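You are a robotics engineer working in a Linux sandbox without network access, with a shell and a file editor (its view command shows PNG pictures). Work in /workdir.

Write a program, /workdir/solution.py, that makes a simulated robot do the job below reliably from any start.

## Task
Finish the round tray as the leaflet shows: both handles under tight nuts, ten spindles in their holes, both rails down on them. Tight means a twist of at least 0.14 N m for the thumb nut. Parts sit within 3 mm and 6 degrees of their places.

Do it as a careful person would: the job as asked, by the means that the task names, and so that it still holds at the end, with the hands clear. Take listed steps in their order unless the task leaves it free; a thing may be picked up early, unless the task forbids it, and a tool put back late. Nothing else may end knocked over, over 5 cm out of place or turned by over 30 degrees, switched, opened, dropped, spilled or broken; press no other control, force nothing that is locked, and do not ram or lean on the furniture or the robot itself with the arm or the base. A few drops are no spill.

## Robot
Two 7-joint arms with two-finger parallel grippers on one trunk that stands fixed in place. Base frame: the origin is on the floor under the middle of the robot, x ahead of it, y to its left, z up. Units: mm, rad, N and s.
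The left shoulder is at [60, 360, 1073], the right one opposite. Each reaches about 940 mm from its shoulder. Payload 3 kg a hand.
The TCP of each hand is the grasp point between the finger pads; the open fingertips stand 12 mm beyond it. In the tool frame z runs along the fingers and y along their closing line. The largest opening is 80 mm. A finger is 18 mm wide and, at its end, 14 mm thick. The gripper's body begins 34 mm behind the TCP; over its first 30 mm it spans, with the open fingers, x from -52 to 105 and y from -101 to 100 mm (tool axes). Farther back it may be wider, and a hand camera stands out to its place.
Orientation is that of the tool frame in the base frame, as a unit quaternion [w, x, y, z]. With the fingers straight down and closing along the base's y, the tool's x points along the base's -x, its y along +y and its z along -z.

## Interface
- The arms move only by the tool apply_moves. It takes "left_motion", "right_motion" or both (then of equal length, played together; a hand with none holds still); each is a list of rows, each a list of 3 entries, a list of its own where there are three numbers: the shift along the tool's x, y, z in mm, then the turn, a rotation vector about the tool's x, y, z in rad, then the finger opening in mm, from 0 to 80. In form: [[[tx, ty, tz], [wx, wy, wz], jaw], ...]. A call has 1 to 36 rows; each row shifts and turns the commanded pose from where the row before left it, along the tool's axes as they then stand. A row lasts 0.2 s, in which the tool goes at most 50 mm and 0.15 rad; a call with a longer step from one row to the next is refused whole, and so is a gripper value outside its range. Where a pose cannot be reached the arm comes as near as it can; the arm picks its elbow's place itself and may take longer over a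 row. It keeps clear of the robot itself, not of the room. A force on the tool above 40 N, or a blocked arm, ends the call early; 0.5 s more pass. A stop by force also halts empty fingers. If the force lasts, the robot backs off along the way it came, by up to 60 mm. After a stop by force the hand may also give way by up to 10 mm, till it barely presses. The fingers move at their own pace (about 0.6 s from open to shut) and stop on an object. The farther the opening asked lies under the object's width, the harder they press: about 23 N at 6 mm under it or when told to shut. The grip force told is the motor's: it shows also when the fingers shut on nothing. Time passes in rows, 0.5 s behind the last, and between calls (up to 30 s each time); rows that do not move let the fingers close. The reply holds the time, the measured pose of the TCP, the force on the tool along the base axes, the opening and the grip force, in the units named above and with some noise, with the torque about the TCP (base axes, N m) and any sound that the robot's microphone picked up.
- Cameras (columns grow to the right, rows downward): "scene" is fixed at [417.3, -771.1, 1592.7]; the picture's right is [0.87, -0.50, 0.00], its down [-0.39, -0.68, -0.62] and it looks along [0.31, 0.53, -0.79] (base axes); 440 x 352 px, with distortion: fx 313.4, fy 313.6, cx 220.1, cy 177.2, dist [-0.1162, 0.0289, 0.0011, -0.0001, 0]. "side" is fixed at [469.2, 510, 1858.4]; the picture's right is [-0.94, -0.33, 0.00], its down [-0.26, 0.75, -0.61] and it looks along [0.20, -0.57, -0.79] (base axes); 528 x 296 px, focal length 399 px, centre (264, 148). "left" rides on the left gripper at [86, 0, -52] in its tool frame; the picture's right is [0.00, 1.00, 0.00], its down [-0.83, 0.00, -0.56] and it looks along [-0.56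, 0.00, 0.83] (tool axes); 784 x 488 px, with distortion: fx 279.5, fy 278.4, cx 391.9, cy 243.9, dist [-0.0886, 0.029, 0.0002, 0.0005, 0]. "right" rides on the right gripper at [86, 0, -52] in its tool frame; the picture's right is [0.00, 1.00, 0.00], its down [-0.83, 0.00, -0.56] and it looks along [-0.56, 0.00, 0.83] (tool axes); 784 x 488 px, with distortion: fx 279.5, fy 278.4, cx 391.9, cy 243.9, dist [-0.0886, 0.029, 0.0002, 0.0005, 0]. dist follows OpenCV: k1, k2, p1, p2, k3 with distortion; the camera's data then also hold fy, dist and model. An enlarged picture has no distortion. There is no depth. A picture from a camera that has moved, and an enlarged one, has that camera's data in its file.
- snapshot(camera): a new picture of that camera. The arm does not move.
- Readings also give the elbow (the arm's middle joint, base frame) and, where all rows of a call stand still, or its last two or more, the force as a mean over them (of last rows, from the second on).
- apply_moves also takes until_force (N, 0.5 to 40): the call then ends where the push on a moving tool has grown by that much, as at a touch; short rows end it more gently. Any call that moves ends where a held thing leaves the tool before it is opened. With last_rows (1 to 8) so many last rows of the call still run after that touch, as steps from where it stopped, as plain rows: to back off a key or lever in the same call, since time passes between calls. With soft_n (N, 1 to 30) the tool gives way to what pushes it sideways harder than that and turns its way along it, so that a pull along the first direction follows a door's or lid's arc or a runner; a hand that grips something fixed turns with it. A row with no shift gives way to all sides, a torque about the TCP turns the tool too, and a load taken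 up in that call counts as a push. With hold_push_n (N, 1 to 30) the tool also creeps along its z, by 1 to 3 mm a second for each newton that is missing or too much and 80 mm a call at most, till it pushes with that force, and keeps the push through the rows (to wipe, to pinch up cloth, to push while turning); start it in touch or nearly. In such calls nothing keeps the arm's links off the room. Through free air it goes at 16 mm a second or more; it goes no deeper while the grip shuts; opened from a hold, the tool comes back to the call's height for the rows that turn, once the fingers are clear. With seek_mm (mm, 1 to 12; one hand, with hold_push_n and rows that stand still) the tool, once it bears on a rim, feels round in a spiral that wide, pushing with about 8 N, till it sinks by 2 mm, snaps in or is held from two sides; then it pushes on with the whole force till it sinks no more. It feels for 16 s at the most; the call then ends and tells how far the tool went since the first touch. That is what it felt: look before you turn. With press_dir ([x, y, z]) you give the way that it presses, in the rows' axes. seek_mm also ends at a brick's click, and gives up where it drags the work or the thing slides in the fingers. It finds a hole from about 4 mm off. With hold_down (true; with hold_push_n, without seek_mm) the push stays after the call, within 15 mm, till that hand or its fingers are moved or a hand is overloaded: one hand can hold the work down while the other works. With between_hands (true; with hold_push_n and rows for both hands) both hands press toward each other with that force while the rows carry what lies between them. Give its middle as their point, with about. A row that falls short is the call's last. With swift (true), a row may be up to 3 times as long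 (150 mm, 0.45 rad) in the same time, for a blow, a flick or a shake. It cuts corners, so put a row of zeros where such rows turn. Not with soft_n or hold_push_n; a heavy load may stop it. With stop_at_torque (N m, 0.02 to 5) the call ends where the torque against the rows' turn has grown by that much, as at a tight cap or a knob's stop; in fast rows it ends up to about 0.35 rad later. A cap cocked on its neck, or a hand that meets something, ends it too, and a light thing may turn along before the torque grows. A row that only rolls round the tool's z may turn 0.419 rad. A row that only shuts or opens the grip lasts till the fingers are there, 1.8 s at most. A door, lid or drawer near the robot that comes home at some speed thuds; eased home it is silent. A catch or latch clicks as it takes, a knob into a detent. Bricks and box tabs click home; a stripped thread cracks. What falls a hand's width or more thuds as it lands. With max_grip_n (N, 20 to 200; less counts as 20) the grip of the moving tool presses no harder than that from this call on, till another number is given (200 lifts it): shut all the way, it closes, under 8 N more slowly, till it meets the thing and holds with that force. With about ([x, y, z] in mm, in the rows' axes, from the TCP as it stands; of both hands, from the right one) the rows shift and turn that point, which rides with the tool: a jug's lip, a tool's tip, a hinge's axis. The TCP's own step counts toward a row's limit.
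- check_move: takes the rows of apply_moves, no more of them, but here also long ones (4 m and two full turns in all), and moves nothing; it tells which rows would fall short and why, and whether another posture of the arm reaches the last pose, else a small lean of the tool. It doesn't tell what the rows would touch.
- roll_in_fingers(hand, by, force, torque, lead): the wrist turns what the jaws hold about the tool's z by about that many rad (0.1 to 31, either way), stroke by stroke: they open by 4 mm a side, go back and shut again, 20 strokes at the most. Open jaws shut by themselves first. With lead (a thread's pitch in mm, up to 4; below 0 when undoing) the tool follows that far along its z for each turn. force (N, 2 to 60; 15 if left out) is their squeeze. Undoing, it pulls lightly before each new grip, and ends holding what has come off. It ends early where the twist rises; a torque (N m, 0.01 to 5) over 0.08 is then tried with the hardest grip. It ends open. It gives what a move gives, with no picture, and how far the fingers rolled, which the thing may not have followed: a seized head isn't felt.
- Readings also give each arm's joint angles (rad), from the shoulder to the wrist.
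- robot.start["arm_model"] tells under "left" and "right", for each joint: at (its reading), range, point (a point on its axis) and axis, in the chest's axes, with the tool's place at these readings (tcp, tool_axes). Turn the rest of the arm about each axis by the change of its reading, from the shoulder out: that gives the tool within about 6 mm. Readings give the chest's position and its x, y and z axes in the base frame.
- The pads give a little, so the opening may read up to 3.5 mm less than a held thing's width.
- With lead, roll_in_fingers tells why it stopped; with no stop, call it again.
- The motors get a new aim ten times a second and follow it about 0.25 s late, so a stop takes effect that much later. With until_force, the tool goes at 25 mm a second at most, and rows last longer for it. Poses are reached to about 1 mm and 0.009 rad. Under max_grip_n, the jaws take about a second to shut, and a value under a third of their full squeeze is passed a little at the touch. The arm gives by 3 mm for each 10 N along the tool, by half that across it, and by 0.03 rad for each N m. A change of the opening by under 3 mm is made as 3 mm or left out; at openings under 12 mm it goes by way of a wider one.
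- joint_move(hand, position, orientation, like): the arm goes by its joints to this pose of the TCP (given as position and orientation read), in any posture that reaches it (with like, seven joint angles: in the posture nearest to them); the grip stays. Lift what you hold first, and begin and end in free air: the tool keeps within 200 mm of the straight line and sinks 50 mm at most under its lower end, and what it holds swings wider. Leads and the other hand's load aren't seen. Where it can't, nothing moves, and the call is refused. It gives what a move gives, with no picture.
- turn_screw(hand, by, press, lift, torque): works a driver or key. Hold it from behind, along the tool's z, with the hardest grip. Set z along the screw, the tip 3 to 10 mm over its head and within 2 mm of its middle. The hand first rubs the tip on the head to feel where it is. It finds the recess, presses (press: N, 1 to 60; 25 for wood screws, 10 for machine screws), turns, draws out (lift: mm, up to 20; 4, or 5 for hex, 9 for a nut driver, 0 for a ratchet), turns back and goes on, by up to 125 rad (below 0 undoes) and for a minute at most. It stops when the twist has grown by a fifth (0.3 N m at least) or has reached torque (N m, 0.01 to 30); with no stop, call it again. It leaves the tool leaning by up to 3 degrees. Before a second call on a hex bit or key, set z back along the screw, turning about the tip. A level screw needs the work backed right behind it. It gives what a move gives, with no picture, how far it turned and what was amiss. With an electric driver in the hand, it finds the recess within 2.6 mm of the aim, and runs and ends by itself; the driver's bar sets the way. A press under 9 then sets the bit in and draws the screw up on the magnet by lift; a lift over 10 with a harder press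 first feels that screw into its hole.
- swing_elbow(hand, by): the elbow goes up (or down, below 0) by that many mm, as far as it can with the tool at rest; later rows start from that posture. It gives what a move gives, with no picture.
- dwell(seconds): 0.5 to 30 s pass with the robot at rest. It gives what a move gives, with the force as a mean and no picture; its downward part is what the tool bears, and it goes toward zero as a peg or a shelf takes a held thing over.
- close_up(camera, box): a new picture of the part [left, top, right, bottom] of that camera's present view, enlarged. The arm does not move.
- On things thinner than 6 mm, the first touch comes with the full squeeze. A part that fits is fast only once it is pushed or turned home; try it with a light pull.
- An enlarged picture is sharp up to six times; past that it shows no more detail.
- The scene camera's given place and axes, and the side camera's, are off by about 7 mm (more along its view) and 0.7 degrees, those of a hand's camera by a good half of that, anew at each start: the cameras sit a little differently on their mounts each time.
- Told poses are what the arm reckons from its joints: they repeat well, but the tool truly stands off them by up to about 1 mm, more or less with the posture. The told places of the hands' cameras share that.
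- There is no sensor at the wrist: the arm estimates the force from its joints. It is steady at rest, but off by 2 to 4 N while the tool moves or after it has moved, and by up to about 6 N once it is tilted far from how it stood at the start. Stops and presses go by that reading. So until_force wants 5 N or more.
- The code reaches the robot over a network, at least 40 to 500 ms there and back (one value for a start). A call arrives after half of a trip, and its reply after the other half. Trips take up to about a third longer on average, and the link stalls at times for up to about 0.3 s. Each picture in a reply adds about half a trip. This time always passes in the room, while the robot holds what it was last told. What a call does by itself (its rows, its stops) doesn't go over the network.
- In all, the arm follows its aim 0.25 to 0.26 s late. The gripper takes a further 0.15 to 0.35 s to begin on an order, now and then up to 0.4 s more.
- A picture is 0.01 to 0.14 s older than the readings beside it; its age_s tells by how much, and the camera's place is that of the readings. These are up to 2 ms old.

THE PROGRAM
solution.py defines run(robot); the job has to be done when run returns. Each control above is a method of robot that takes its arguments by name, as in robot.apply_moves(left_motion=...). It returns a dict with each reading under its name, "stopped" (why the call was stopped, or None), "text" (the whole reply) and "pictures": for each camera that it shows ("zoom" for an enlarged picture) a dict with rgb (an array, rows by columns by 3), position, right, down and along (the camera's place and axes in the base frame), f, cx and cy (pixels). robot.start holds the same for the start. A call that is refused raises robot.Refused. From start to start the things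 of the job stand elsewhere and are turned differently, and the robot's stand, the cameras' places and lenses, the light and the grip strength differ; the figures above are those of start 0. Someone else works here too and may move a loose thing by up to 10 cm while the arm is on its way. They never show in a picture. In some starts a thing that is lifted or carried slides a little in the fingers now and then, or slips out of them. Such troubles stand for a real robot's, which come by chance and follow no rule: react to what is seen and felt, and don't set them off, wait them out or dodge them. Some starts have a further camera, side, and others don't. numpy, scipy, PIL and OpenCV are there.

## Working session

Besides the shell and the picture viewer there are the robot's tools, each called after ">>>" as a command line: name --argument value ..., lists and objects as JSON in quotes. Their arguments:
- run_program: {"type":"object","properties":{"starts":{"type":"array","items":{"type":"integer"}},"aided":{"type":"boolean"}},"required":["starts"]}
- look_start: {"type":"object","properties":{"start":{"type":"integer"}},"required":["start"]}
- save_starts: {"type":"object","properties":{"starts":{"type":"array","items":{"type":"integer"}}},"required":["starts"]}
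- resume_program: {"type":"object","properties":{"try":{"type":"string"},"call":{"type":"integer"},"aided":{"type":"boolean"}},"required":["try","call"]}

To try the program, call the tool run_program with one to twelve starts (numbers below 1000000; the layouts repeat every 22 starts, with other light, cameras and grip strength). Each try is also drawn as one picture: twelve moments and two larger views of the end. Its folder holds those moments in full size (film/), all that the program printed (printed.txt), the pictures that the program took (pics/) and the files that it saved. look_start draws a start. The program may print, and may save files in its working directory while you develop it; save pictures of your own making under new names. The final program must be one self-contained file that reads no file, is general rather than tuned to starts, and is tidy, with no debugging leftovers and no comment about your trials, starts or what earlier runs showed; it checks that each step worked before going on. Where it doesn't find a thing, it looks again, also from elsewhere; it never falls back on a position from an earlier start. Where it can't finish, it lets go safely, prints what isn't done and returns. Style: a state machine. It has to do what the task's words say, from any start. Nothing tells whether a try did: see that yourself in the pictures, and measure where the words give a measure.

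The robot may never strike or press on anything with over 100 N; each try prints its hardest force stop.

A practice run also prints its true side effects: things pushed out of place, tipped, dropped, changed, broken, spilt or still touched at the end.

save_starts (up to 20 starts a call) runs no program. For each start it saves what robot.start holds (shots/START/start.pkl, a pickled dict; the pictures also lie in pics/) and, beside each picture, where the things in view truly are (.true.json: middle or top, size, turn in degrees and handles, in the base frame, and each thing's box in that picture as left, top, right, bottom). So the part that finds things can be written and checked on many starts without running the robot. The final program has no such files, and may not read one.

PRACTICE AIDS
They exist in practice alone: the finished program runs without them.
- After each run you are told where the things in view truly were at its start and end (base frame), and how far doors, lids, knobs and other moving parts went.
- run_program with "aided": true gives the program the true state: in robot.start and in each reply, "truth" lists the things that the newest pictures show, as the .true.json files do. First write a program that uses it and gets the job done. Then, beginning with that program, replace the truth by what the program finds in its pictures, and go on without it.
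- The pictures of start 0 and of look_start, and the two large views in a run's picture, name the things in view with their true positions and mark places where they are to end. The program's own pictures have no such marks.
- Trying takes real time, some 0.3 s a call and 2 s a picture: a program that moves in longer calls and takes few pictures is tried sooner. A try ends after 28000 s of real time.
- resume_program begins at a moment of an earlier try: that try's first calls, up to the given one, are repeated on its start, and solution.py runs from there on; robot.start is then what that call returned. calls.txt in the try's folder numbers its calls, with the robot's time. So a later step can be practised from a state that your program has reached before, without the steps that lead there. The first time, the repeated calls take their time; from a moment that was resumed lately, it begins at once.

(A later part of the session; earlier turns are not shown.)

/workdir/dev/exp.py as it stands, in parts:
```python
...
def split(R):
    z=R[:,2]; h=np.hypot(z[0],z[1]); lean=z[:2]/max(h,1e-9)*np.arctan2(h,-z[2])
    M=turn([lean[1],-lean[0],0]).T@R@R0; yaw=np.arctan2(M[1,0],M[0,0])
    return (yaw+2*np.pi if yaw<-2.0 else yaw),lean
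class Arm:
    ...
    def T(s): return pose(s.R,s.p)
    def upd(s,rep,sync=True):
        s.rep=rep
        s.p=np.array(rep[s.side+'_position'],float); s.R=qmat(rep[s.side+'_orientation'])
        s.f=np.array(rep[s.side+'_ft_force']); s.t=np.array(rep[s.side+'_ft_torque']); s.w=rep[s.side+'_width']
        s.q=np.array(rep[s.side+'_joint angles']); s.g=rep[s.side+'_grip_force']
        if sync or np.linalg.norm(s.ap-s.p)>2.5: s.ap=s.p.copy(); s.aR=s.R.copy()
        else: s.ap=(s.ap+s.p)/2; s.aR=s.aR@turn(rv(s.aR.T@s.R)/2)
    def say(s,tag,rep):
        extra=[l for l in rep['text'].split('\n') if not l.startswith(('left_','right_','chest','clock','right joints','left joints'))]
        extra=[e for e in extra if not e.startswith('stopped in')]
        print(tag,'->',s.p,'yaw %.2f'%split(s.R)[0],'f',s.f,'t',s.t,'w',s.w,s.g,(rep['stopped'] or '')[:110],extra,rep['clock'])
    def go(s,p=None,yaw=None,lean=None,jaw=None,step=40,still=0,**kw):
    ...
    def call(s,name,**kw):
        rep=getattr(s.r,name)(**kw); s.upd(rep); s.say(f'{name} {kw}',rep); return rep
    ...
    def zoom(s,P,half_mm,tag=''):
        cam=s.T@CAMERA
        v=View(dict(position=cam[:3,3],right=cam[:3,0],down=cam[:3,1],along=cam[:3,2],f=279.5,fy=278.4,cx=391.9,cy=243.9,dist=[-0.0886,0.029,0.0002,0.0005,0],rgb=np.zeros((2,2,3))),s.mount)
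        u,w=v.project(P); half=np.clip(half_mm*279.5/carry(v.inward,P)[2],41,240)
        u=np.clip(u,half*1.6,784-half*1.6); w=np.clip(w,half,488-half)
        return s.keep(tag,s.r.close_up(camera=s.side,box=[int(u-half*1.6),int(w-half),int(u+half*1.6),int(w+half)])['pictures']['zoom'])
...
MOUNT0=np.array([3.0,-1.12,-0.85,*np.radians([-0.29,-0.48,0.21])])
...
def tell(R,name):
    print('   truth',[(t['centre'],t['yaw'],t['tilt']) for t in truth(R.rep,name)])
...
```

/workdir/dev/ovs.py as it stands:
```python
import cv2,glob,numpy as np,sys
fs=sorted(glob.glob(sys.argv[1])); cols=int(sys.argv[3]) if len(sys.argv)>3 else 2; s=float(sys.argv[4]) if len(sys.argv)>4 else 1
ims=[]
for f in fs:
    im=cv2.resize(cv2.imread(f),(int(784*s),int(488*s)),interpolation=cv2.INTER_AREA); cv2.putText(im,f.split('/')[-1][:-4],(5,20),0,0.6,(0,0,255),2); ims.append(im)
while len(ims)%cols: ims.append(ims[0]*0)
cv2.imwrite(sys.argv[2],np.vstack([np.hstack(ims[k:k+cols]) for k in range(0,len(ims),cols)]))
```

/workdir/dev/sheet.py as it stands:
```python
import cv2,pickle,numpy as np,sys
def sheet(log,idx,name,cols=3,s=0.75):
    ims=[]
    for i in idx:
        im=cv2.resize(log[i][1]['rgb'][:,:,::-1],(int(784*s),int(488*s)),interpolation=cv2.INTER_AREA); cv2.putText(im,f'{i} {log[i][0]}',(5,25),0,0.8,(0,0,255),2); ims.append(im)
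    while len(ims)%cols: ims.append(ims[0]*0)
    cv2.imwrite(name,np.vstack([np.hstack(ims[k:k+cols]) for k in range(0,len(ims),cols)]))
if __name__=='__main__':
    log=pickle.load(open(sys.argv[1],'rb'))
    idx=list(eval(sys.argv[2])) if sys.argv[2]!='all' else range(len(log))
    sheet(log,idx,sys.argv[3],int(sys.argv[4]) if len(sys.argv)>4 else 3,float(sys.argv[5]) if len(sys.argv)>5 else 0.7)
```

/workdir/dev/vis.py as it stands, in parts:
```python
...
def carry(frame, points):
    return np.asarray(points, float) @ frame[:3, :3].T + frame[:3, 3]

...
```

>>> resume_program --try "014_start0" --call 72 --aided true

```text
start 0: the program ran to its end; ended at 228 s after 22 calls; force stops 0; side effects: gt nut3 is still touched; picture: runs/015_start0/film.png
truly, at the start (base frame, mm): rose tray board middle [757.0, -256.0, 747.0], turned -87.0 degrees; spindle middle [872.0, 112.0, 758.0], turned -89.0 degrees; spindle middle [874.0, 47.0, 758.0], turned -89.0 degrees; spindle middle [875.0, -18.0, 758.0], turned -89.0 degrees; spindle middle [817.0, 111.0, 758.0], turned -89.0 degrees; spindle middle [819.0, 46.0, 758.0], turned -89.0 degrees; spindle middle [820.0, -19.0, 758.0], turned -89.0 degrees; spindle middle [762.0, 109.0, 758.0], turned -89.0 degrees; spindle middle [764.0, 44.0, 758.0], turned -89.0 degrees; spindle middle [765.0, -21.0, 758.0], turned -89.0 degrees; spindle middle [707.0, 108.0, 758.0], turned -89.0 degrees; curved rail middle [760.0, -493.0, 736.0], turned 4.0 degrees; bow handle middle [767.0, -600.0, 748.0], turned -86.0 degrees; curved rail middle [764.0, -545.0, 736.0], turned 4.0 degrees; bow handle middle [770.0, -645.0, 748.0], turned -86.0 degrees; thumb nut middle [654.0, 117.0, 739.0], turned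 1.0 degrees
truly, at the end (base frame, mm): rose tray board middle [709.0, -256.0, 747.0], turned -92.0 degrees; spindle middle [872.0, 112.0, 758.0], turned -89.0 degrees; spindle middle [874.0, 47.0, 758.0], turned -89.0 degrees; spindle middle [875.0, -18.0, 758.0], turned -89.0 degrees; spindle middle [817.0, 111.0, 758.0], turned -89.0 degrees; spindle middle [819.0, 46.0, 758.0], turned -89.0 degrees; spindle middle [820.0, -19.0, 758.0], turned -89.0 degrees; spindle middle [762.0, 109.0, 758.0], turned -89.0 degrees; spindle middle [764.0, 44.0, 758.0], turned -89.0 degrees; spindle middle [765.0, -21.0, 758.0], turned -89.0 degrees; spindle middle [707.0, 108.0, 758.0], turned -89.0 degrees; curved rail middle [760.0, -493.0, 736.0], turned 4.0 degrees; bow handle middle [714.0, -135.0, 779.0], turned -92.0 degrees; curved rail middle [764.0, -545.0, 736.0], turned 4.0 degrees; bow handle middle [704.0, -378.0, 779.0], turned -91.0 degrees; thumb nut middle [654.0, 117.0, 739.0], turned 1.0 degrees
yaw -0.81 f [-1.9 -2.7  0.6] t [ 0.18 -0.16  0.  ] w 18.9 23.0  [] 177.2
   truth [([710.0, -256.0, 747.0], -92.0, 0)]
   nut [ 656.05 -132.03  764.1    -0.      0.     -0.  ] 0.8209876543209876
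stroke 1 -> [ 656.  -132.2  780.5] yaw -0.81 f [-0.8 -0.1  0.9] t [ 0.03 -0.15 -0.04] w 18.9 23.2  [] 181.4
   truth [([709.0, -255.0, 747.0], -92.0, 0)]
stroke 2 -> [ 656.  -132.2  780.5] yaw -0.81 f [ 1.1 -0.7  0.3] t [-0.05 -0.06  0.11] w 19.4 23.3  [] 185.8
   truth [([710.0, -256.0, 747.0], -92.0, 0)]
   nut [ 656.04 -132.01  763.32   -0.     -0.     -0.  ] 0.834319526627219
stroke 3 -> [ 656.1 -132.2  780.5] yaw -0.81 f [ 0.2 -1.6  0.3] t [ 0.17 -0.13  0.05] w 19.4 23.2  [] 190.2
   truth [([709.0, -255.0, 747.0], -92.0, 0)]
stroke 4 -> [ 656.2 -132.2  780.8] yaw -0.81 f [-1.2 -0.2  1.5] t [-0.1  -0.34  0.08] w 19.4 22.6  [] 194.2
   truth [([710.0, -256.0, 747.0], -92.0, 0)]
   nut [ 656.22 -132.    763.41   -0.     -0.     -0.  ] 0.8461538461538461
stroke 5 -> [ 655.9 -132.1  780.9] yaw -0.81 f [ 0.  -1.   1.7] t [ 0.15 -0.11 -0.06] w 19.4 22.4  [] 198.3
   truth [([710.0, -256.0, 747.0], -92.0, 0)]
stroke 6 -> [ 656.1 -132.2  780.9] yaw -0.81 f [ 1.4 -0.9  0.4] t [ 0.05 -0.1  -0.1 ] w 19.4 23.2  [] 202.2
   truth [([709.0, -256.0, 747.0], -92.0, 0)]
   nut [ 656.04 -132.1   763.34   -0.     -0.     -0.  ] 0.844311377245509
stroke 7 -> [ 655.9 -131.7  780.4] yaw -0.81 f [ 0.1 -1.4  2.2] t [ 0.15 -0.1  -0.03] w 19.4 22.7  [] 206.7
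   truth [([710.0, -256.0, 747.0], -92.0, 0)]
stroke 8 -> [ 656.1 -132.   780.4] yaw -0.81 f [-0.6 -1.2  0.9] t [ 0.05 -0.16 -0.19] w 19.4 22.7  [] 210.7
   truth [([709.0, -256.0, 747.0], -92.0, 0)]
   nut [ 655.95 -131.92  763.44   -0.     -0.     -0.  ] 0.8975903614457831
stroke 9 -> [ 655.9 -131.6  780.5] yaw -0.81 f [-0.8 -1.9  0.9] t [ 0.15 -0.19 -0.03] w 19.4 23.1  [] 215.1
   truth [([710.0, -256.0, 747.0], -92.0, 0)]
stroke 10 -> [ 656.3 -132.1  780.8] yaw -0.81 f [ 1.7 -1.4  0.9] t [ 0.11 -0.07  0.1 ] w 19.4 22.6  [] 219.1
   truth [([709.0, -256.0, 747.0], -92.0, 0)]
   nut [ 656.25 -132.01  763.34   -0.     -0.     -0.  ] 0.8313253012048193
stroke 11 -> [ 655.9 -132.   780.5] yaw -0.81 f [ 0.7 -1.9  1.6] t [ 0.22 -0.07  0.02] w 19.4 23.1  [] 223.5
   truth [([709.0, -256.0, 747.0], -92.0, 0)]
stroke 12 -> [ 656.1 -131.9  780.5] yaw -0.81 f [ 0.3 -1.2  0.7] t [ 0.29 -0.01  0.24] w 19.4 23.2  [] 227.3
   truth [([709.0, -256.0, 747.0], -92.0, 0)]
   nut [ 655.93 -131.88  763.65   -0.     -0.     -0.  ] 0.8630952380952381
```

```bash
cd /workdir; cat runs/015*/printed.txt | cut -c1-330 | head -50;  python3 dev/ovs.py 'runs/015_start0/ov*.png' /tmp/a.png 4 0.5
```

```text
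r go [ 656.5 -132.8  778.3]  -> [ 656.4 -132.   778.4] yaw -0.81 f [-0.2 -0.7  0.8] t [ 0.14 -0.16  0.01] w 26.8 0.1  [] 172.6
r go [ 656.2 -132.3  780.5]  -> [ 656.  -132.1  780.8] yaw -0.81 f [-0.9 -0.9  1.8] t [ 0.11 -0.23 -0.01] w 26.8 0.1  [] 173.8
stroke 0 -> [ 655.9 -132.3  780.3] yaw -0.81 f [-1.9 -2.7  0.6] t [ 0.18 -0.16  0.  ] w 18.9 23.0  [] 177.2
   truth [([710.0, -256.0, 747.0], -92.0, 0)]
   nut [ 656.05 -132.03  764.1    -0.      0.     -0.  ] 0.8209876543209876
stroke 1 -> [ 656.  -132.2  780.5] yaw -0.81 f [-0.8 -0.1  0.9] t [ 0.03 -0.15 -0.04] w 18.9 23.2  [] 181.4
   truth [([709.0, -255.0, 747.0], -92.0, 0)]
stroke 2 -> [ 656.  -132.2  780.5] yaw -0.81 f [ 1.1 -0.7  0.3] t [-0.05 -0.06  0.11] w 19.4 23.3  [] 185.8
   truth [([710.0, -256.0, 747.0], -92.0, 0)]
   nut [ 656.04 -132.01  763.32   -0.     -0.     -0.  ] 0.834319526627219
stroke 3 -> [ 656.1 -132.2  780.5] yaw -0.81 f [ 0.2 -1.6  0.3] t [ 0.17 -0.13  0.05] w 19.4 23.2  [] 190.2
   truth [([709.0, -255.0, 747.0], -92.0, 0)]
stroke 4 -> [ 656.2 -132.2  780.8] yaw -0.81 f [-1.2 -0.2  1.5] t [-0.1  -0.34  0.08] w 19.4 22.6  [] 194.2
   truth [([710.0, -256.0, 747.0], -92.0, 0)]
   nut [ 656.22 -132.    763.41   -0.     -0.     -0.  ] 0.8461538461538461
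stroke 5 -> [ 655.9 -132.1  780.9] yaw -0.81 f [ 0.  -1.   1.7] t [ 0.15 -0.11 -0.06] w 19.4 22.4  [] 198.3
   truth [([710.0, -256.0, 747.0], -92.0, 0)]
stroke 6 -> [ 656.1 -132.2  780.9] yaw -0.81 f [ 1.4 -0.9  0.4] t [ 0.05 -0.1  -0.1 ] w 19.4 23.2  [] 202.2
   truth [([709.0, -256.0, 747.0], -92.0, 0)]
   nut [ 656.04 -132.1   763.34   -0.     -0.     -0.  ] 0.844311377245509
stroke 7 -> [ 655.9 -131.7  780.4] yaw -0.81 f [ 0.1 -1.4  2.2] t [ 0.15 -0.1  -0.03] w 19.4 22.7  [] 206.7
   truth [([710.0, -256.0, 747.0], -92.0, 0)]
stroke 8 -> [ 656.1 -132.   780.4] yaw -0.81 f [-0.6 -1.2  0.9] t [ 0.05 -0.16 -0.19] w 19.4 22.7  [] 210.7
   truth [([709.0, -256.0, 747.0], -92.0, 0)]
   nut [ 655.95 -131.92  763.44   -0.     -0.     -0.  ] 0.8975903614457831
stroke 9 -> [ 655.9 -131.6  780.5] yaw -0.81 f [-0.8 -1.9  0.9] t [ 0.15 -0.19 -0.03] w 19.4 23.1  [] 215.1
   truth [([710.0, -256.0, 747.0], -92.0, 0)]
stroke 10 -> [ 656.3 -132.1  780.8] yaw -0.81 f [ 1.7 -1.4  0.9] t [ 0.11 -0.07  0.1 ] w 19.4 22.6  [] 219.1
   truth [([709.0, -256.0, 747.0], -92.0, 0)]
   nut [ 656.25 -132.01  763.34   -0.     -0.     -0.  ] 0.8313253012048193
stroke 11 -> [ 655.9 -132.   780.5] yaw -0.81 f [ 0.7 -1.9  1.6] t [ 0.22 -0.07  0.02] w 19.4 23.1  [] 223.5
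   truth [([709.0, -256.0, 747.0], -92.0, 0)]
stroke 12 -> [ 656.1 -131.9  780.5] yaw -0.81 f [ 0.3 -1.2  0.7] t [ 0.29 -0.01  0.24] w 19.4 23.2  [] 227.3
   truth [([709.0, -256.0, 747.0], -92.0, 0)]
   nut [ 655.93 -131.88  763.65   -0.     -0.     -0.  ] 0.8630952380952381
```

View /tmp/a.png

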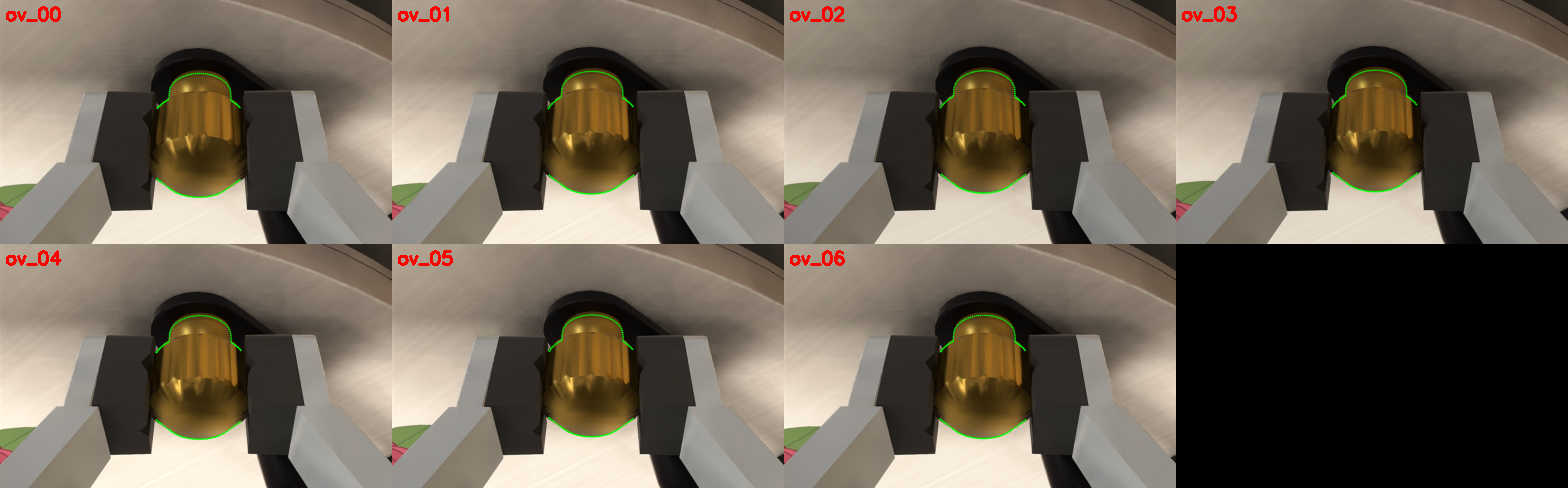

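```bash
cd /workdir; tail -3 runs/015_start0/calls.txt; cat > dev/p3.py <<'EOF'
import time
def run(robot):
    R=Arm(robot,'right'); R.mount=MOUNT0
    z=[0,0,0]
    def raw(tag,rows,**kw):
        rep=robot.apply_moves(right_motion=rows,**kw); R.upd(rep); R.say(tag+str(kw),rep); return rep
    def back():
        R.go(jaw=27); raw('back',[[z,[0,0,-(0.8-split(R.R)[0])/4],27]]*4+[[z,[0,0,0.1],27]])
    back()
    for jaw in (27,0):
        for lim in (0.08,0.14,0.2,0.26,0.34):
            raw('jaw',[[z,z,jaw]]*3)
            rep=raw('turn',[[z,[0,0,0.1],jaw]]*10,stop_at_torque=lim)
            back()
            if not rep['stopped']: break
    tell(R,'tray')
    for tq in (None,0.16,0.25):
        kw=dict(torque=tq) if tq else {}
        R.call('roll_in_fingers',hand='right',by=1.2,lead=1.0,**kw); tell(R,'tray')
        R.zoom(R.p+[0,0,-10],25,'nut')
        back()
EOF
cat dev/vis.py dev/shapes.py dev/exp.py dev/p3.py > solution.py
```

```text
92 223.5 s apply_moves
93 227.3 s apply_moves
94 227.6 s close_up
```

>>> resume_program --try "015_start0" --call 93 --aided true

```text
start 0: the program ran to its end; ended at 330 s after 42 calls; force stops 0; side effects: none; picture: runs/016_start0/film.png
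truly, at the start (base frame, mm): rose tray board middle [757.0, -256.0, 747.0], turned -87.0 degrees; spindle middle [872.0, 112.0, 758.0], turned -89.0 degrees; spindle middle [874.0, 47.0, 758.0], turned -89.0 degrees; spindle middle [875.0, -18.0, 758.0], turned -89.0 degrees; spindle middle [817.0, 111.0, 758.0], turned -89.0 degrees; spindle middle [819.0, 46.0, 758.0], turned -89.0 degrees; spindle middle [820.0, -19.0, 758.0], turned -89.0 degrees; spindle middle [762.0, 109.0, 758.0], turned -89.0 degrees; spindle middle [764.0, 44.0, 758.0], turned -89.0 degrees; spindle middle [765.0, -21.0, 758.0], turned -89.0 degrees; spindle middle [707.0, 108.0, 758.0], turned -89.0 degrees; curved rail middle [760.0, -493.0, 736.0], turned 4.0 degrees; bow handle middle [767.0, -600.0, 748.0], turned -86.0 degrees; curved rail middle [764.0, -545.0, 736.0], turned 4.0 degrees; bow handle middle [770.0, -645.0, 748.0], turned -86.0 degrees; thumb nut middle [654.0, 117.0, 739.0], turned 1.0 degrees
truly, at the end (base frame, mm): rose tray board middle [710.0, -256.0, 747.0], turned -92.0 degrees; spindle middle [872.0, 112.0, 758.0], turned -89.0 degrees; spindle middle [874.0, 47.0, 758.0], turned -89.0 degrees; spindle middle [875.0, -18.0, 758.0], turned -89.0 degrees; spindle middle [817.0, 111.0, 758.0], turned -89.0 degrees; spindle middle [819.0, 46.0, 758.0], turned -89.0 degrees; spindle middle [820.0, -19.0, 758.0], turned -89.0 degrees; spindle middle [762.0, 109.0, 758.0], turned -89.0 degrees; spindle middle [764.0, 44.0, 758.0], turned -89.0 degrees; spindle middle [765.0, -21.0, 758.0], turned -89.0 degrees; spindle middle [707.0, 108.0, 758.0], turned -89.0 degrees; curved rail middle [760.0, -493.0, 736.0], turned 4.0 degrees; bow handle middle [716.0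, -135.0, 779.0], turned -93.0 degrees; curved rail middle [764.0, -545.0, 736.0], turned 4.0 degrees; bow handle middle [704.0, -378.0, 779.0], turned -92.0 degrees; thumb nut middle [654.0, 117.0, 739.0], turned 1.0 degrees
.2} -> [ 655.4 -131.5  781.5] yaw 0.31 f [-0.1  0.2  1. ] t [ 0.22 -0.21 -0.1 ] w 18.7 23.0 stopped in row 6 (right hand): the torque grew by the amount asked; the commanded pose is now the measured one [] 266.5
r go [ 655.4 -131.5  781.5]  -> [ 655.4 -131.6  781.5] yaw 0.32 f [-0.1 -0.2  1.8] t [ 0.14 -0.21  0.03] w 26.6 0.1  [] 267.8
back{} -> [ 655.3 -132.1  781.4] yaw 0.69 f [-0.8 -0.6  0.5] t [ 0.16 -0.1   0.11] w 26.6 0.1  [] 269.6
jaw{} -> [ 655.2 -131.9  781.4] yaw 0.70 f [-0.4  0.1  0.8] t [ 0.18 -0.16  0.14] w 19.1 23.4  [] 271.2
turn{'stop_at_torque': 0.26} -> [ 655.4 -131.4  781.5] yaw -0.31 f [-0.4 -0.4  1.3] t [ 0.13 -0.21 -0.12] w 19.1 23.2  [] 274.7
r go [ 655.4 -131.4  781.5]  -> [ 655.4 -131.4  781.5] yaw -0.31 f [-0.5 -0.7  2. ] t [ 0.13 -0.26 -0.17] w 27.2 0.1  [] 276.1
back{} -> [ 655.2 -132.2  781.4] yaw 0.70 f [ 0.  -1.1  0.6] t [ 0.09 -0.23 -0.02] w 27.2 0.1  [] 277.9
   truth [([709.0, -255.0, 747.0], -92.0, 0)]
roll_in_fingers {'hand': 'right', 'by': 1.2, 'lead': 1.0} -> [ 655.6 -131.5  781.4] yaw -0.45 f [0.8 0.1 2. ] t [-0.04 -0.06  0.06] w 31.0 0.1  ['fingers rolled: 1.204', 'strokes: 4'] 299.2
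   truth [([709.0, -255.0, 747.0], -92.0, 0)]
r go [ 655.6 -131.5  781.4]  -> [ 655.6 -131.5  781.4] yaw -0.45 f [0.8 0.  2. ] t [-0.03 -0.05  0.06] w 26.8 0.1  [] 301.1
back{} -> [ 655.4 -131.7  781. ] yaw 0.69 f [ 0.  -0.1  0.6] t [ 0.11 -0.07 -0.01] w 26.8 0.1  [] 302.9
roll_in_fingers {'hand': 'right', 'by': 1.2, 'lead': 1.0, 'torque': 0.16} -> [ 655.2 -132.4  781.7] yaw 0.61 f [-0.2 -0.3  1.7] t [ 0.21 -0.11 -0.1 ] w 30.2 0.1 the twist at the wrist rose to the torque asked for ['fingers rolled: 0.035', 'strokes: 2', 'stopped: the twist at the wrist rose to the torque asked for'] 314.3
   truth [([709.0, -256.0, 747.0], -92.0, 0)]
r go [ 655.2 -132.4  781.7]  -> [ 655.2 -132.3  781.7] yaw 0.61 f [-0.2 -0.4  1.7] t [ 0.21 -0.12 -0.1 ] w 27.4 0.0  [] 316.1
back{} -> [ 655.3 -132.9  781.1] yaw 0.70 f [-0.1 -0.4  2. ] t [ 0.24 -0.13  0.02] w 27.4 0.0  [] 317.9
roll_in_fingers {'hand': 'right', 'by': 1.2, 'lead': 1.0, 'torque': 0.25} -> [ 655.6 -130.8  781.3] yaw -0.51 f [ 0.2 -1.   0.5] t [ 0.22 -0.22  0.03] w 31.1 0.2  ['fingers rolled: 1.204', 'strokes: 2'] 326.5
   truth [([710.0, -256.0, 747.0], -92.0, 0)]
r go [ 655.6 -130.8  781.3]  -> [ 655.6 -130.8  781.3] yaw -0.51 f [ 0.3 -0.9  0.5] t [ 0.22 -0.21  0.04] w 27.2 0.0  [] 328.1
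back{} -> [ 655.6 -131.1  781. ] yaw 0.70 f [-0.3 -1.5  0.5] t [ 0.17 -0.24  0.14] w 27.2 0.1  [] 329.8
```

```bash
cd /workdir; cat runs/016*/printed.txt | grep -v "^r go" | cut -c1-350 | head -60
```

```text
back{} -> [ 656.3 -131.7  780.4] yaw 0.70 f [-0.7 -0.9  0. ] t [ 0.12 -0.1  -0.05] w 27.4 0.0  [] 230.4
jaw{} -> [ 656.2 -131.7  780.3] yaw 0.69 f [-0.8 -1.7  0.8] t [ 0.2  -0.08 -0.04] w 27.4 0.0  [] 231.8
turn{'stop_at_torque': 0.08} -> [ 656.1 -132.2  780.6] yaw -0.30 f [ 0.5 -0.7  1. ] t [ 0.14 -0.14  0.04] w 27.4 0.2 stopped in row 10 (right hand): the torque grew by the amount asked; the commanded pose is now the measured on [] 234.9
back{} -> [ 656.2 -131.9  781.1] yaw 0.70 f [-0.1  0.9  0.9] t [ 0.05 -0.11 -0.15] w 27.4 0.1  [] 237.6
jaw{} -> [ 656.2 -131.8  781.1] yaw 0.70 f [-0.2  0.5  0.9] t [ 0.09 -0.12 -0.14] w 27.4 0.0  [] 239.0
turn{'stop_at_torque': 0.14} -> [ 655.8 -131.5  781.1] yaw 0.47 f [ 0.8 -0.7  0.9] t [ 0.38 -0.12  0.01] w 27.4 0.1 stopped in row 4 (right hand): the torque grew by the amount asked; the commanded pose is now the measured one [] 240.5
back{} -> [ 656.  -132.5  780.8] yaw 0.70 f [ 1.2 -0.9  1.3] t [0.25 0.03 0.1 ] w 27.4 0.0  [] 243.3
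jaw{} -> [ 656.  -132.3  780.9] yaw 0.70 f [ 1.1 -0.9  1.3] t [0.26 0.03 0.1 ] w 27.4 0.1  [] 244.6
turn{'stop_at_torque': 0.2} -> [ 656.2 -131.6  781.5] yaw -0.30 f [-1.2 -0.4  1.6] t [ 0.03 -0.23 -0.1 ] w 27.4 0.1  [] 247.4
back{} -> [ 656.  -131.8  781. ] yaw 0.69 f [ 0.1 -1.   1.3] t [ 0.12 -0.24  0.11] w 27.4 0.0  [] 250.2
jaw{} -> [ 655.8 -131.6  781.3] yaw 0.70 f [-0.2 -1.8  2.4] t [ 0.12 -0.32  0.16] w 19.1 23.1  [] 251.9
turn{'stop_at_torque': 0.08} -> [ 655.8 -131.5  781.5] yaw 0.67 f [0.1 0.  1. ] t [ 0.06 -0.27  0.05] w 19.3 23.2 stopped in row 2 (right hand): the torque grew by the amount asked; the commanded pose is now the measured one [] 253.0
back{} -> [ 656.1 -131.   781.3] yaw 0.70 f [-0.2 -0.9  1.3] t [ 0.18 -0.21 -0.09] w 27.2 0.0  [] 256.4
jaw{} -> [ 655.6 -131.3  781.4] yaw 0.70 f [-1.1 -1.9  1.5] t [ 0.17 -0.28 -0.04] w 19.1 22.9  [] 258.2
turn{'stop_at_torque': 0.14} -> [ 655.7 -131.3  781.3] yaw 0.67 f [-0.2 -0.9  2.4] t [ 0.03 -0.19 -0.1 ] w 19.3 22.7 stopped in row 2 (right hand): the torque grew by the amount asked; the commanded pose is now the measured one [] 259.3
back{} -> [ 655.6 -131.6  781.1] yaw 0.70 f [0.1 0.3 0.9] t [ 0.05 -0.24 -0.06] w 27.2 0.1  [] 262.5
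jaw{} -> [ 655.4 -131.5  781.3] yaw 0.70 f [0.  0.6 1.4] t [ 0.07 -0.2  -0.07] w 19.1 22.5  [] 264.2
turn{'stop_at_torque': 0.2} -> [ 655.4 -131.5  781.5] yaw 0.31 f [-0.1  0.2  1. ] t [ 0.22 -0.21 -0.1 ] w 18.7 23.0 stopped in row 6 (right hand): the torque grew by the amount asked; the commanded pose is now the measured one [] 266.5
back{} -> [ 655.3 -132.1  781.4] yaw 0.69 f [-0.8 -0.6  0.5] t [ 0.16 -0.1   0.11] w 26.6 0.1  [] 269.6
jaw{} -> [ 655.2 -131.9  781.4] yaw 0.70 f [-0.4  0.1  0.8] t [ 0.18 -0.16  0.14] w 19.1 23.4  [] 271.2
turn{'stop_at_torque': 0.26} -> [ 655.4 -131.4  781.5] yaw -0.31 f [-0.4 -0.4  1.3] t [ 0.13 -0.21 -0.12] w 19.1 23.2  [] 274.7
back{} -> [ 655.2 -132.2  781.4] yaw 0.70 f [ 0.  -1.1  0.6] t [ 0.09 -0.23 -0.02] w 27.2 0.1  [] 277.9
   truth [([709.0, -255.0, 747.0], -92.0, 0)]
roll_in_fingers {'hand': 'right', 'by': 1.2, 'lead': 1.0} -> [ 655.6 -131.5  781.4] yaw -0.45 f [0.8 0.1 2. ] t [-0.04 -0.06  0.06] w 31.0 0.1  ['fingers rolled: 1.204', 'strokes: 4'] 299.2
   truth [([709.0, -255.0, 747.0], -92.0, 0)]
back{} -> [ 655.4 -131.7  781. ] yaw 0.69 f [ 0.  -0.1  0.6] t [ 0.11 -0.07 -0.01] w 26.8 0.1  [] 302.9
roll_in_fingers {'hand': 'right', 'by': 1.2, 'lead': 1.0, 'torque': 0.16} -> [ 655.2 -132.4  781.7] yaw 0.61 f [-0.2 -0.3  1.7] t [ 0.21 -0.11 -0.1 ] w 30.2 0.1 the twist at the wrist rose to the torque asked for ['fingers rolled: 0.035', 'strokes: 2', 'stopped: the twist at the wrist rose to the torque asked for'] 314.3
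   truth [([709.0, -256.0, 747.0], -92.0, 0)]
back{} -> [ 655.3 -132.9  781.1] yaw 0.70 f [-0.1 -0.4  2. ] t [ 0.24 -0.13  0.02] w 27.4 0.0  [] 317.9
roll_in_fingers {'hand': 'right', 'by': 1.2, 'lead': 1.0, 'torque': 0.25} -> [ 655.6 -130.8  781.3] yaw -0.51 f [ 0.2 -1.   0.5] t [ 0.22 -0.22  0.03] w 31.1 0.2  ['fingers rolled: 1.204', 'strokes: 2'] 326.5
   truth [([710.0, -256.0, 747.0], -92.0, 0)]
back{} -> [ 655.6 -131.1  781. ] yaw 0.70 f [-0.3 -1.5  0.5] t [ 0.17 -0.24  0.14] w 27.2 0.1  [] 329.8
```

```bash
cd /workdir; cat > dev/p3.py <<'EOF'
import time
def run(robot):
    R=Arm(robot,'right'); R.mount=MOUNT0
    z=[0,0,0]
    def raw(rows,**kw):
        rep=robot.apply_moves(right_motion=rows,**kw); R.upd(rep); return rep
    def back(h):
        raw([[z,z,27]]); raw([[z,[0,0,-(0.75-split(R.R)[0])/4],27]]*4); R.jaw=27
        rep=raw([[(R.R.T@(np.array([656.1,-132,h])-R.p)).tolist(),[0,0,0.05],27]])
    for h,step,n in ((780.5,0.02,4),(777.5,0.02,4),(783,0.02,4),(780.5,0.2,1)):
        back(h); lim=0.18; out=[]
        for k in range(7):
            raw([[z,z,27],[z,z,0],[z,z,0]]); t0=R.t[2]; y0=split(R.R)[0]
            rep=raw([[z,[0,0,step],0]]*n,stop_at_torque=lim)
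            print(h,step,'lim %.2f'%lim,'STOP' if rep['stopped'] else 'free','t0',t0,'t1',R.t[2],'turned %.3f'%(y0-split(R.R)[0]),'w',R.w,R.p)
            lim+=0.025 if rep['stopped'] else -0.025
EOF
cat dev/vis.py dev/shapes.py dev/exp.py dev/p3.py > solution.py
```

```text
(no output)
```

>>> resume_program --try "015_start0" --call 93

```text
start 0: the program ran to its end; ended at 337 s after 68 calls; force stops 0; side effects: gt nut3 is still touched; picture: runs/017_start0/film.png
truly, at the start (base frame, mm): rose tray board middle [757.0, -256.0, 747.0], turned -87.0 degrees; spindle middle [872.0, 112.0, 758.0], turned -89.0 degrees; spindle middle [874.0, 47.0, 758.0], turned -89.0 degrees; spindle middle [875.0, -18.0, 758.0], turned -89.0 degrees; spindle middle [817.0, 111.0, 758.0], turned -89.0 degrees; spindle middle [819.0, 46.0, 758.0], turned -89.0 degrees; spindle middle [820.0, -19.0, 758.0], turned -89.0 degrees; spindle middle [762.0, 109.0, 758.0], turned -89.0 degrees; spindle middle [764.0, 44.0, 758.0], turned -89.0 degrees; spindle middle [765.0, -21.0, 758.0], turned -89.0 degrees; spindle middle [707.0, 108.0, 758.0], turned -89.0 degrees; curved rail middle [760.0, -493.0, 736.0], turned 4.0 degrees; bow handle middle [767.0, -600.0, 748.0], turned -86.0 degrees; curved rail middle [764.0, -545.0, 736.0], turned 4.0 degrees; bow handle middle [770.0, -645.0, 748.0], turned -86.0 degrees; thumb nut middle [654.0, 117.0, 739.0], turned 1.0 degrees
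truly, at the end (base frame, mm): rose tray board middle [709.0, -255.0, 747.0], turned -92.0 degrees; spindle middle [872.0, 112.0, 758.0], turned -89.0 degrees; spindle middle [874.0, 47.0, 758.0], turned -89.0 degrees; spindle middle [875.0, -18.0, 758.0], turned -89.0 degrees; spindle middle [817.0, 111.0, 758.0], turned -89.0 degrees; spindle middle [819.0, 46.0, 758.0], turned -89.0 degrees; spindle middle [820.0, -19.0, 758.0], turned -89.0 degrees; spindle middle [762.0, 109.0, 758.0], turned -89.0 degrees; spindle middle [764.0, 44.0, 758.0], turned -89.0 degrees; spindle middle [765.0, -21.0, 758.0], turned -89.0 degrees; spindle middle [707.0, 108.0, 758.0], turned -89.0 degrees; curved rail middle [760.0, -493.0, 736.0], turned 4.0 degrees; bow handle middle [714.0, -134.0, 779.0], turned -92.0 degrees; curved rail middle [764.0, -545.0, 736.0], turned 4.0 degrees; bow handle middle [704.0, -377.0, 779.0], turned -91.0 degrees; thumb nut middle [654.0, 117.0, 739.0], turned 1.0 degrees
780.5 0.02 lim 0.18 free t0 0.0 t1 0.02 turned 0.070 w 19.3 [ 655.6 -132.5  780.7]
780.5 0.02 lim 0.15 free t0 0.01 t1 -0.09 turned 0.079 w 19.3 [ 655.3 -132.6  780.7]
780.5 0.02 lim 0.13 free t0 -0.02 t1 -0.11 turned 0.076 w 19.3 [ 655.8 -132.8  780.6]
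780.5 0.02 lim 0.11 free t0 -0.11 t1 -0.17 turned 0.082 w 19.1 [ 655.7 -132.7  780.6]
780.5 0.02 lim 0.08 STOP t0 -0.27 t1 -0.25 turned 0.026 w 18.9 [ 655.8 -132.8  780.6]
780.5 0.02 lim 0.11 STOP t0 -0.11 t1 -0.23 turned 0.032 w 18.9 [ 655.8 -132.7  780.6]
780.5 0.02 lim 0.13 free t0 -0.06 t1 -0.09 turned 0.073 w 18.7 [ 655.8 -132.7  780.6]
777.5 0.02 lim 0.18 free t0 0.04 t1 0.07 turned 0.076 w 19.3 [ 655.6 -132.2  777.4]
777.5 0.02 lim 0.15 free t0 -0.02 t1 0.11 turned 0.079 w 19.3 [ 655.6 -132.1  777.4]
777.5 0.02 lim 0.13 STOP t0 0.01 t1 -0.08 turned 0.015 w 19.3 [ 655.6 -132.2  777.3]
777.5 0.02 lim 0.15 free t0 -0.07 t1 0.1 turned 0.076 w 19.1 [ 655.6 -132.1  777.3]
777.5 0.02 lim 0.13 free t0 0.08 t1 0.11 turned 0.080 w 18.9 [ 655.6 -132.   777.3]
777.5 0.02 lim 0.11 STOP t0 -0.01 t1 0.02 turned 0.038 w 18.9 [ 655.5 -131.9  777.4]
777.5 0.02 lim 0.13 STOP t0 0.13 t1 0.06 turned 0.035 w 18.7 [ 655.4 -131.9  777.4]
783 0.02 lim 0.18 free t0 0.11 t1 0.06 turned 0.077 w 19.3 [ 656.  -132.7  782.7]
783 0.02 lim 0.15 free t0 -0.04 t1 0.04 turned 0.079 w 19.3 [ 655.8 -132.8  782.7]
783 0.02 lim 0.13 free t0 -0.01 t1 0.05 turned 0.081 w 19.1 [ 655.9 -132.8  782.7]
783 0.02 lim 0.11 free t0 -0.05 t1 0.02 turned 0.078 w 18.9 [ 655.8 -132.6  782.7]
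783 0.02 lim 0.08 free t0 -0.17 t1 -0.02 turned 0.077 w 18.9 [ 655.9 -132.7  782.7]
783 0.02 lim 0.06 STOP t0 -0.17 t1 -0.18 turned 0.008 w 18.7 [ 655.9 -132.6  782.7]
783 0.02 lim 0.08 STOP t0 -0.17 t1 -0.21 turned 0.006 w 18.7 [ 655.8 -132.6  782.7]
780.5 0.2 lim 0.18 free t0 0.11 t1 0.0 turned 0.197 w 19.4 [ 655.7 -131.3  780.7]
780.5 0.2 lim 0.15 STOP t0 0.02 t1 -0.02 turned 0.192 w 18.9 [ 655.7 -131.3  780.7]
780.5 0.2 lim 0.18 free t0 0.07 t1 0.18 turned 0.199 w 19.1 [ 655.5 -131.3  780.7]
780.5 0.2 lim 0.15 free t0 0.05 t1 0.1 turned 0.194 w 19.4 [ 655.5 -131.4  780.7]
780.5 0.2 lim 0.13 STOP t0 0.1 t1 -0.02 turned 0.134 w 19.3 [ 655.7 -131.5  780.7]
780.5 0.2 lim 0.15 free t0 0.04 t1 0.17 turned 0.198 w 19.1 [ 655.7 -131.5  780.7]
780.5 0.2 lim 0.13 STOP t0 0.03 t1 0.05 turned 0.147 w 18.9 [ 655.8 -131.6  780.7]
```

```bash
cd /workdir; cat runs/017*/printed.txt | cut -c1-350 | head -60
```

```text
780.5 0.02 lim 0.18 free t0 0.0 t1 0.02 turned 0.070 w 19.3 [ 655.6 -132.5  780.7]
780.5 0.02 lim 0.15 free t0 0.01 t1 -0.09 turned 0.079 w 19.3 [ 655.3 -132.6  780.7]
780.5 0.02 lim 0.13 free t0 -0.02 t1 -0.11 turned 0.076 w 19.3 [ 655.8 -132.8  780.6]
780.5 0.02 lim 0.11 free t0 -0.11 t1 -0.17 turned 0.082 w 19.1 [ 655.7 -132.7  780.6]
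780.5 0.02 lim 0.08 STOP t0 -0.27 t1 -0.25 turned 0.026 w 18.9 [ 655.8 -132.8  780.6]
780.5 0.02 lim 0.11 STOP t0 -0.11 t1 -0.23 turned 0.032 w 18.9 [ 655.8 -132.7  780.6]
780.5 0.02 lim 0.13 free t0 -0.06 t1 -0.09 turned 0.073 w 18.7 [ 655.8 -132.7  780.6]
777.5 0.02 lim 0.18 free t0 0.04 t1 0.07 turned 0.076 w 19.3 [ 655.6 -132.2  777.4]
777.5 0.02 lim 0.15 free t0 -0.02 t1 0.11 turned 0.079 w 19.3 [ 655.6 -132.1  777.4]
777.5 0.02 lim 0.13 STOP t0 0.01 t1 -0.08 turned 0.015 w 19.3 [ 655.6 -132.2  777.3]
777.5 0.02 lim 0.15 free t0 -0.07 t1 0.1 turned 0.076 w 19.1 [ 655.6 -132.1  777.3]
777.5 0.02 lim 0.13 free t0 0.08 t1 0.11 turned 0.080 w 18.9 [ 655.6 -132.   777.3]
777.5 0.02 lim 0.11 STOP t0 -0.01 t1 0.02 turned 0.038 w 18.9 [ 655.5 -131.9  777.4]
777.5 0.02 lim 0.13 STOP t0 0.13 t1 0.06 turned 0.035 w 18.7 [ 655.4 -131.9  777.4]
783 0.02 lim 0.18 free t0 0.11 t1 0.06 turned 0.077 w 19.3 [ 656.  -132.7  782.7]
783 0.02 lim 0.15 free t0 -0.04 t1 0.04 turned 0.079 w 19.3 [ 655.8 -132.8  782.7]
783 0.02 lim 0.13 free t0 -0.01 t1 0.05 turned 0.081 w 19.1 [ 655.9 -132.8  782.7]
783 0.02 lim 0.11 free t0 -0.05 t1 0.02 turned 0.078 w 18.9 [ 655.8 -132.6  782.7]
783 0.02 lim 0.08 free t0 -0.17 t1 -0.02 turned 0.077 w 18.9 [ 655.9 -132.7  782.7]
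783 0.02 lim 0.06 STOP t0 -0.17 t1 -0.18 turned 0.008 w 18.7 [ 655.9 -132.6  782.7]
783 0.02 lim 0.08 STOP t0 -0.17 t1 -0.21 turned 0.006 w 18.7 [ 655.8 -132.6  782.7]
780.5 0.2 lim 0.18 free t0 0.11 t1 0.0 turned 0.197 w 19.4 [ 655.7 -131.3  780.7]
780.5 0.2 lim 0.15 STOP t0 0.02 t1 -0.02 turned 0.192 w 18.9 [ 655.7 -131.3  780.7]
780.5 0.2 lim 0.18 free t0 0.07 t1 0.18 turned 0.199 w 19.1 [ 655.5 -131.3  780.7]
780.5 0.2 lim 0.15 free t0 0.05 t1 0.1 turned 0.194 w 19.4 [ 655.5 -131.4  780.7]
780.5 0.2 lim 0.13 STOP t0 0.1 t1 -0.02 turned 0.134 w 19.3 [ 655.7 -131.5  780.7]
780.5 0.2 lim 0.15 free t0 0.04 t1 0.17 turned 0.198 w 19.1 [ 655.7 -131.5  780.7]
780.5 0.2 lim 0.13 STOP t0 0.03 t1 0.05 turned 0.147 w 18.9 [ 655.8 -131.6  780.7]
```

```bash
cd /workdir; cat > dev/p3.py <<'EOF'
import time
def run(robot):
    R=Arm(robot,'right'); R.mount=MOUNT0
    z=[0,0,0]
    def raw(rows,**kw):
        rep=robot.apply_moves(right_motion=rows,**kw); R.upd(rep); return rep
    def back(h,yaw=0.75):
        raw([[z,z,27]]+[[z,[0,0,-(yaw-split(R.R)[0])/4],27]]*4); R.jaw=27
        rep=raw([[(R.R.T@(np.array([656.1,-132,h])-R.p)).tolist(),[0,0,0.0],27]])
    back(783,0)
    for g in (60,200):
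        rep=raw([[z,z,27],[z,z,0]]+[[z,z,0]]*5,max_grip_n=g); print(g,R.w,R.g)
    for lim in (10,15,20,25,32):
        back(783,0); raw([[z,z,0],[z,z,0]])
        rep=raw([[[0,0,0.5],z,0]]*12,until_force=lim); print('push',lim,rep['stopped'],R.p,R.f)
        if not rep['stopped']: break
    back(779,0.75); raw([[z,z,0],[z,z,0]])
    for k in range(16):
        rep=raw([[z,[0,0,0.06],0]]); print('yaw %.2f'%split(R.R)[0],R.w,R.g,R.t)
    R.go(jaw=60); R.zoom(R.p+[0,0,0],30,'pads'); R.go(R.p+[0,0,60],jaw=80,still=2)
    R.zoom(carry(R.T,[0,42,0]),14,'pad'); R.zoom(carry(R.T,[0,-42,0]),14,'pad')
EOF
cat dev/vis.py dev/shapes.py dev/exp.py dev/p3.py > solution.py
```

```text
(no output)
```

>>> resume_program --try "015_start0" --call 93

```text
start 0: the program ran to its end; ended at 276 s after 36 calls; force stops 0; side effects: none; picture: runs/018_start0/film.png
truly, at the start (base frame, mm): rose tray board middle [757.0, -256.0, 747.0], turned -87.0 degrees; spindle middle [872.0, 112.0, 758.0], turned -89.0 degrees; spindle middle [874.0, 47.0, 758.0], turned -89.0 degrees; spindle middle [875.0, -18.0, 758.0], turned -89.0 degrees; spindle middle [817.0, 111.0, 758.0], turned -89.0 degrees; spindle middle [819.0, 46.0, 758.0], turned -89.0 degrees; spindle middle [820.0, -19.0, 758.0], turned -89.0 degrees; spindle middle [762.0, 109.0, 758.0], turned -89.0 degrees; spindle middle [764.0, 44.0, 758.0], turned -89.0 degrees; spindle middle [765.0, -21.0, 758.0], turned -89.0 degrees; spindle middle [707.0, 108.0, 758.0], turned -89.0 degrees; curved rail middle [760.0, -493.0, 736.0], turned 4.0 degrees; bow handle middle [767.0, -600.0, 748.0], turned -86.0 degrees; curved rail middle [764.0, -545.0, 736.0], turned 4.0 degrees; bow handle middle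 [770.0, -645.0, 748.0], turned -86.0 degrees; thumb nut middle [654.0, 117.0, 739.0], turned 1.0 degrees
truly, at the end (base frame, mm): rose tray board middle [710.0, -256.0, 747.0], turned -92.0 degrees; spindle middle [872.0, 112.0, 758.0], turned -89.0 degrees; spindle middle [874.0, 47.0, 758.0], turned -89.0 degrees; spindle middle [875.0, -18.0, 758.0], turned -89.0 degrees; spindle middle [817.0, 111.0, 758.0], turned -89.0 degrees; spindle middle [819.0, 46.0, 758.0], turned -89.0 degrees; spindle middle [820.0, -19.0, 758.0], turned -89.0 degrees; spindle middle [762.0, 109.0, 758.0], turned -89.0 degrees; spindle middle [764.0, 44.0, 758.0], turned -89.0 degrees; spindle middle [765.0, -21.0, 758.0], turned -89.0 degrees; spindle middle [707.0, 108.0, 758.0], turned -89.0 degrees; curved rail middle [760.0, -493.0, 736.0], turned 4.0 degrees; bow handle middle [715.0, -135.0, 779.0], turned -92.0 degrees; curved rail middle [764.0, -545.0, 736.0], turned 4.0 degrees; bow handle middle [705.0, -378.0, 779.0], turned -91.0 degrees; thumb nut middle [654.0, 117.0, 739.0], turned 1.0 degrees
60 19.1 22.7
200 19.1 22.4
push 10 stopped in row 10 (right hand): the force on the tool changed by as much as was asked; the commanded pose now lies on the row's line, as far along as the tool got [ 656.  -131.7  783.2] [ 0.6 -0.1  1.6]
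push 15 None [ 656.  -131.7  783.1] [-7.1 -1.6 13.3]
yaw 0.69 19.3 23.2 [ 0.07 -0.45  0.  ]
yaw 0.63 19.3 23.1 [ 0.2  -0.35  0.07]
yaw 0.57 19.3 23.0 [ 0.06 -0.25  0.08]
yaw 0.51 19.3 22.0 [ 0.08 -0.31  0.03]
yaw 0.45 19.1 22.8 [-0.06 -0.19 -0.05]
yaw 0.39 19.1 22.8 [ 0.14 -0.19 -0.01]
yaw 0.33 18.9 22.9 [ 0.07 -0.3  -0.04]
yaw 0.27 18.7 22.9 [ 0.26 -0.24 -0.04]
yaw 0.22 18.7 22.8 [ 0.25 -0.26  0.06]
yaw 0.15 18.9 23.2 [ 0.19 -0.28  0.07]
yaw 0.09 19.1 23.1 [ 0.27 -0.33  0.01]
yaw 0.04 19.1 23.0 [ 0.09 -0.27  0.11]
yaw -0.03 19.3 22.6 [ 0.09 -0.21  0.16]
yaw -0.09 19.3 22.7 [ 0.05 -0.04  0.14]
yaw -0.15 19.3 23.0 [ 0.16 -0.03  0.09]
yaw -0.21 19.3 22.6 [0.06 0.05 0.15]
r go [ 656.7 -132.6  778.7]  -> [ 656.7 -132.6  778.7] yaw -0.21 f [ 0.5 -0.5  0.7] t [0.07 0.05 0.03] w 60.1 0.1  [] 273.3
r go [ 656.7 -132.6  838.7]  -> [ 656.8 -132.2  839.1] yaw -0.21 f [-0.3 -0.8  0.5] t [ 0.06 -0.27  0.02] w 79.9 0.2  [] 275.4
```

```bash
cd /workdir; cat runs/018*/printed.txt | cut -c1-250 | head -8; python3 dev/sheet.py runs/018_start0/log_right.pkl 'range(1,3)' /tmp/a.png 2 1
```

```text
60 19.1 22.7
200 19.1 22.4
push 10 stopped in row 10 (right hand): the force on the tool changed by as much as was asked; the commanded pose now lies on the row's line, as far along as the tool got [ 656.  -131.7  783.2] [ 0.6 -0.1  1.6]
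push 15 None [ 656.  -131.7  783.1] [-7.1 -1.6 13.3]
yaw 0.69 19.3 23.2 [ 0.07 -0.45  0.  ]
yaw 0.63 19.3 23.1 [ 0.2  -0.35  0.07]
yaw 0.57 19.3 23.0 [ 0.06 -0.25  0.08]
yaw 0.51 19.3 22.0 [ 0.08 -0.31  0.03]
```

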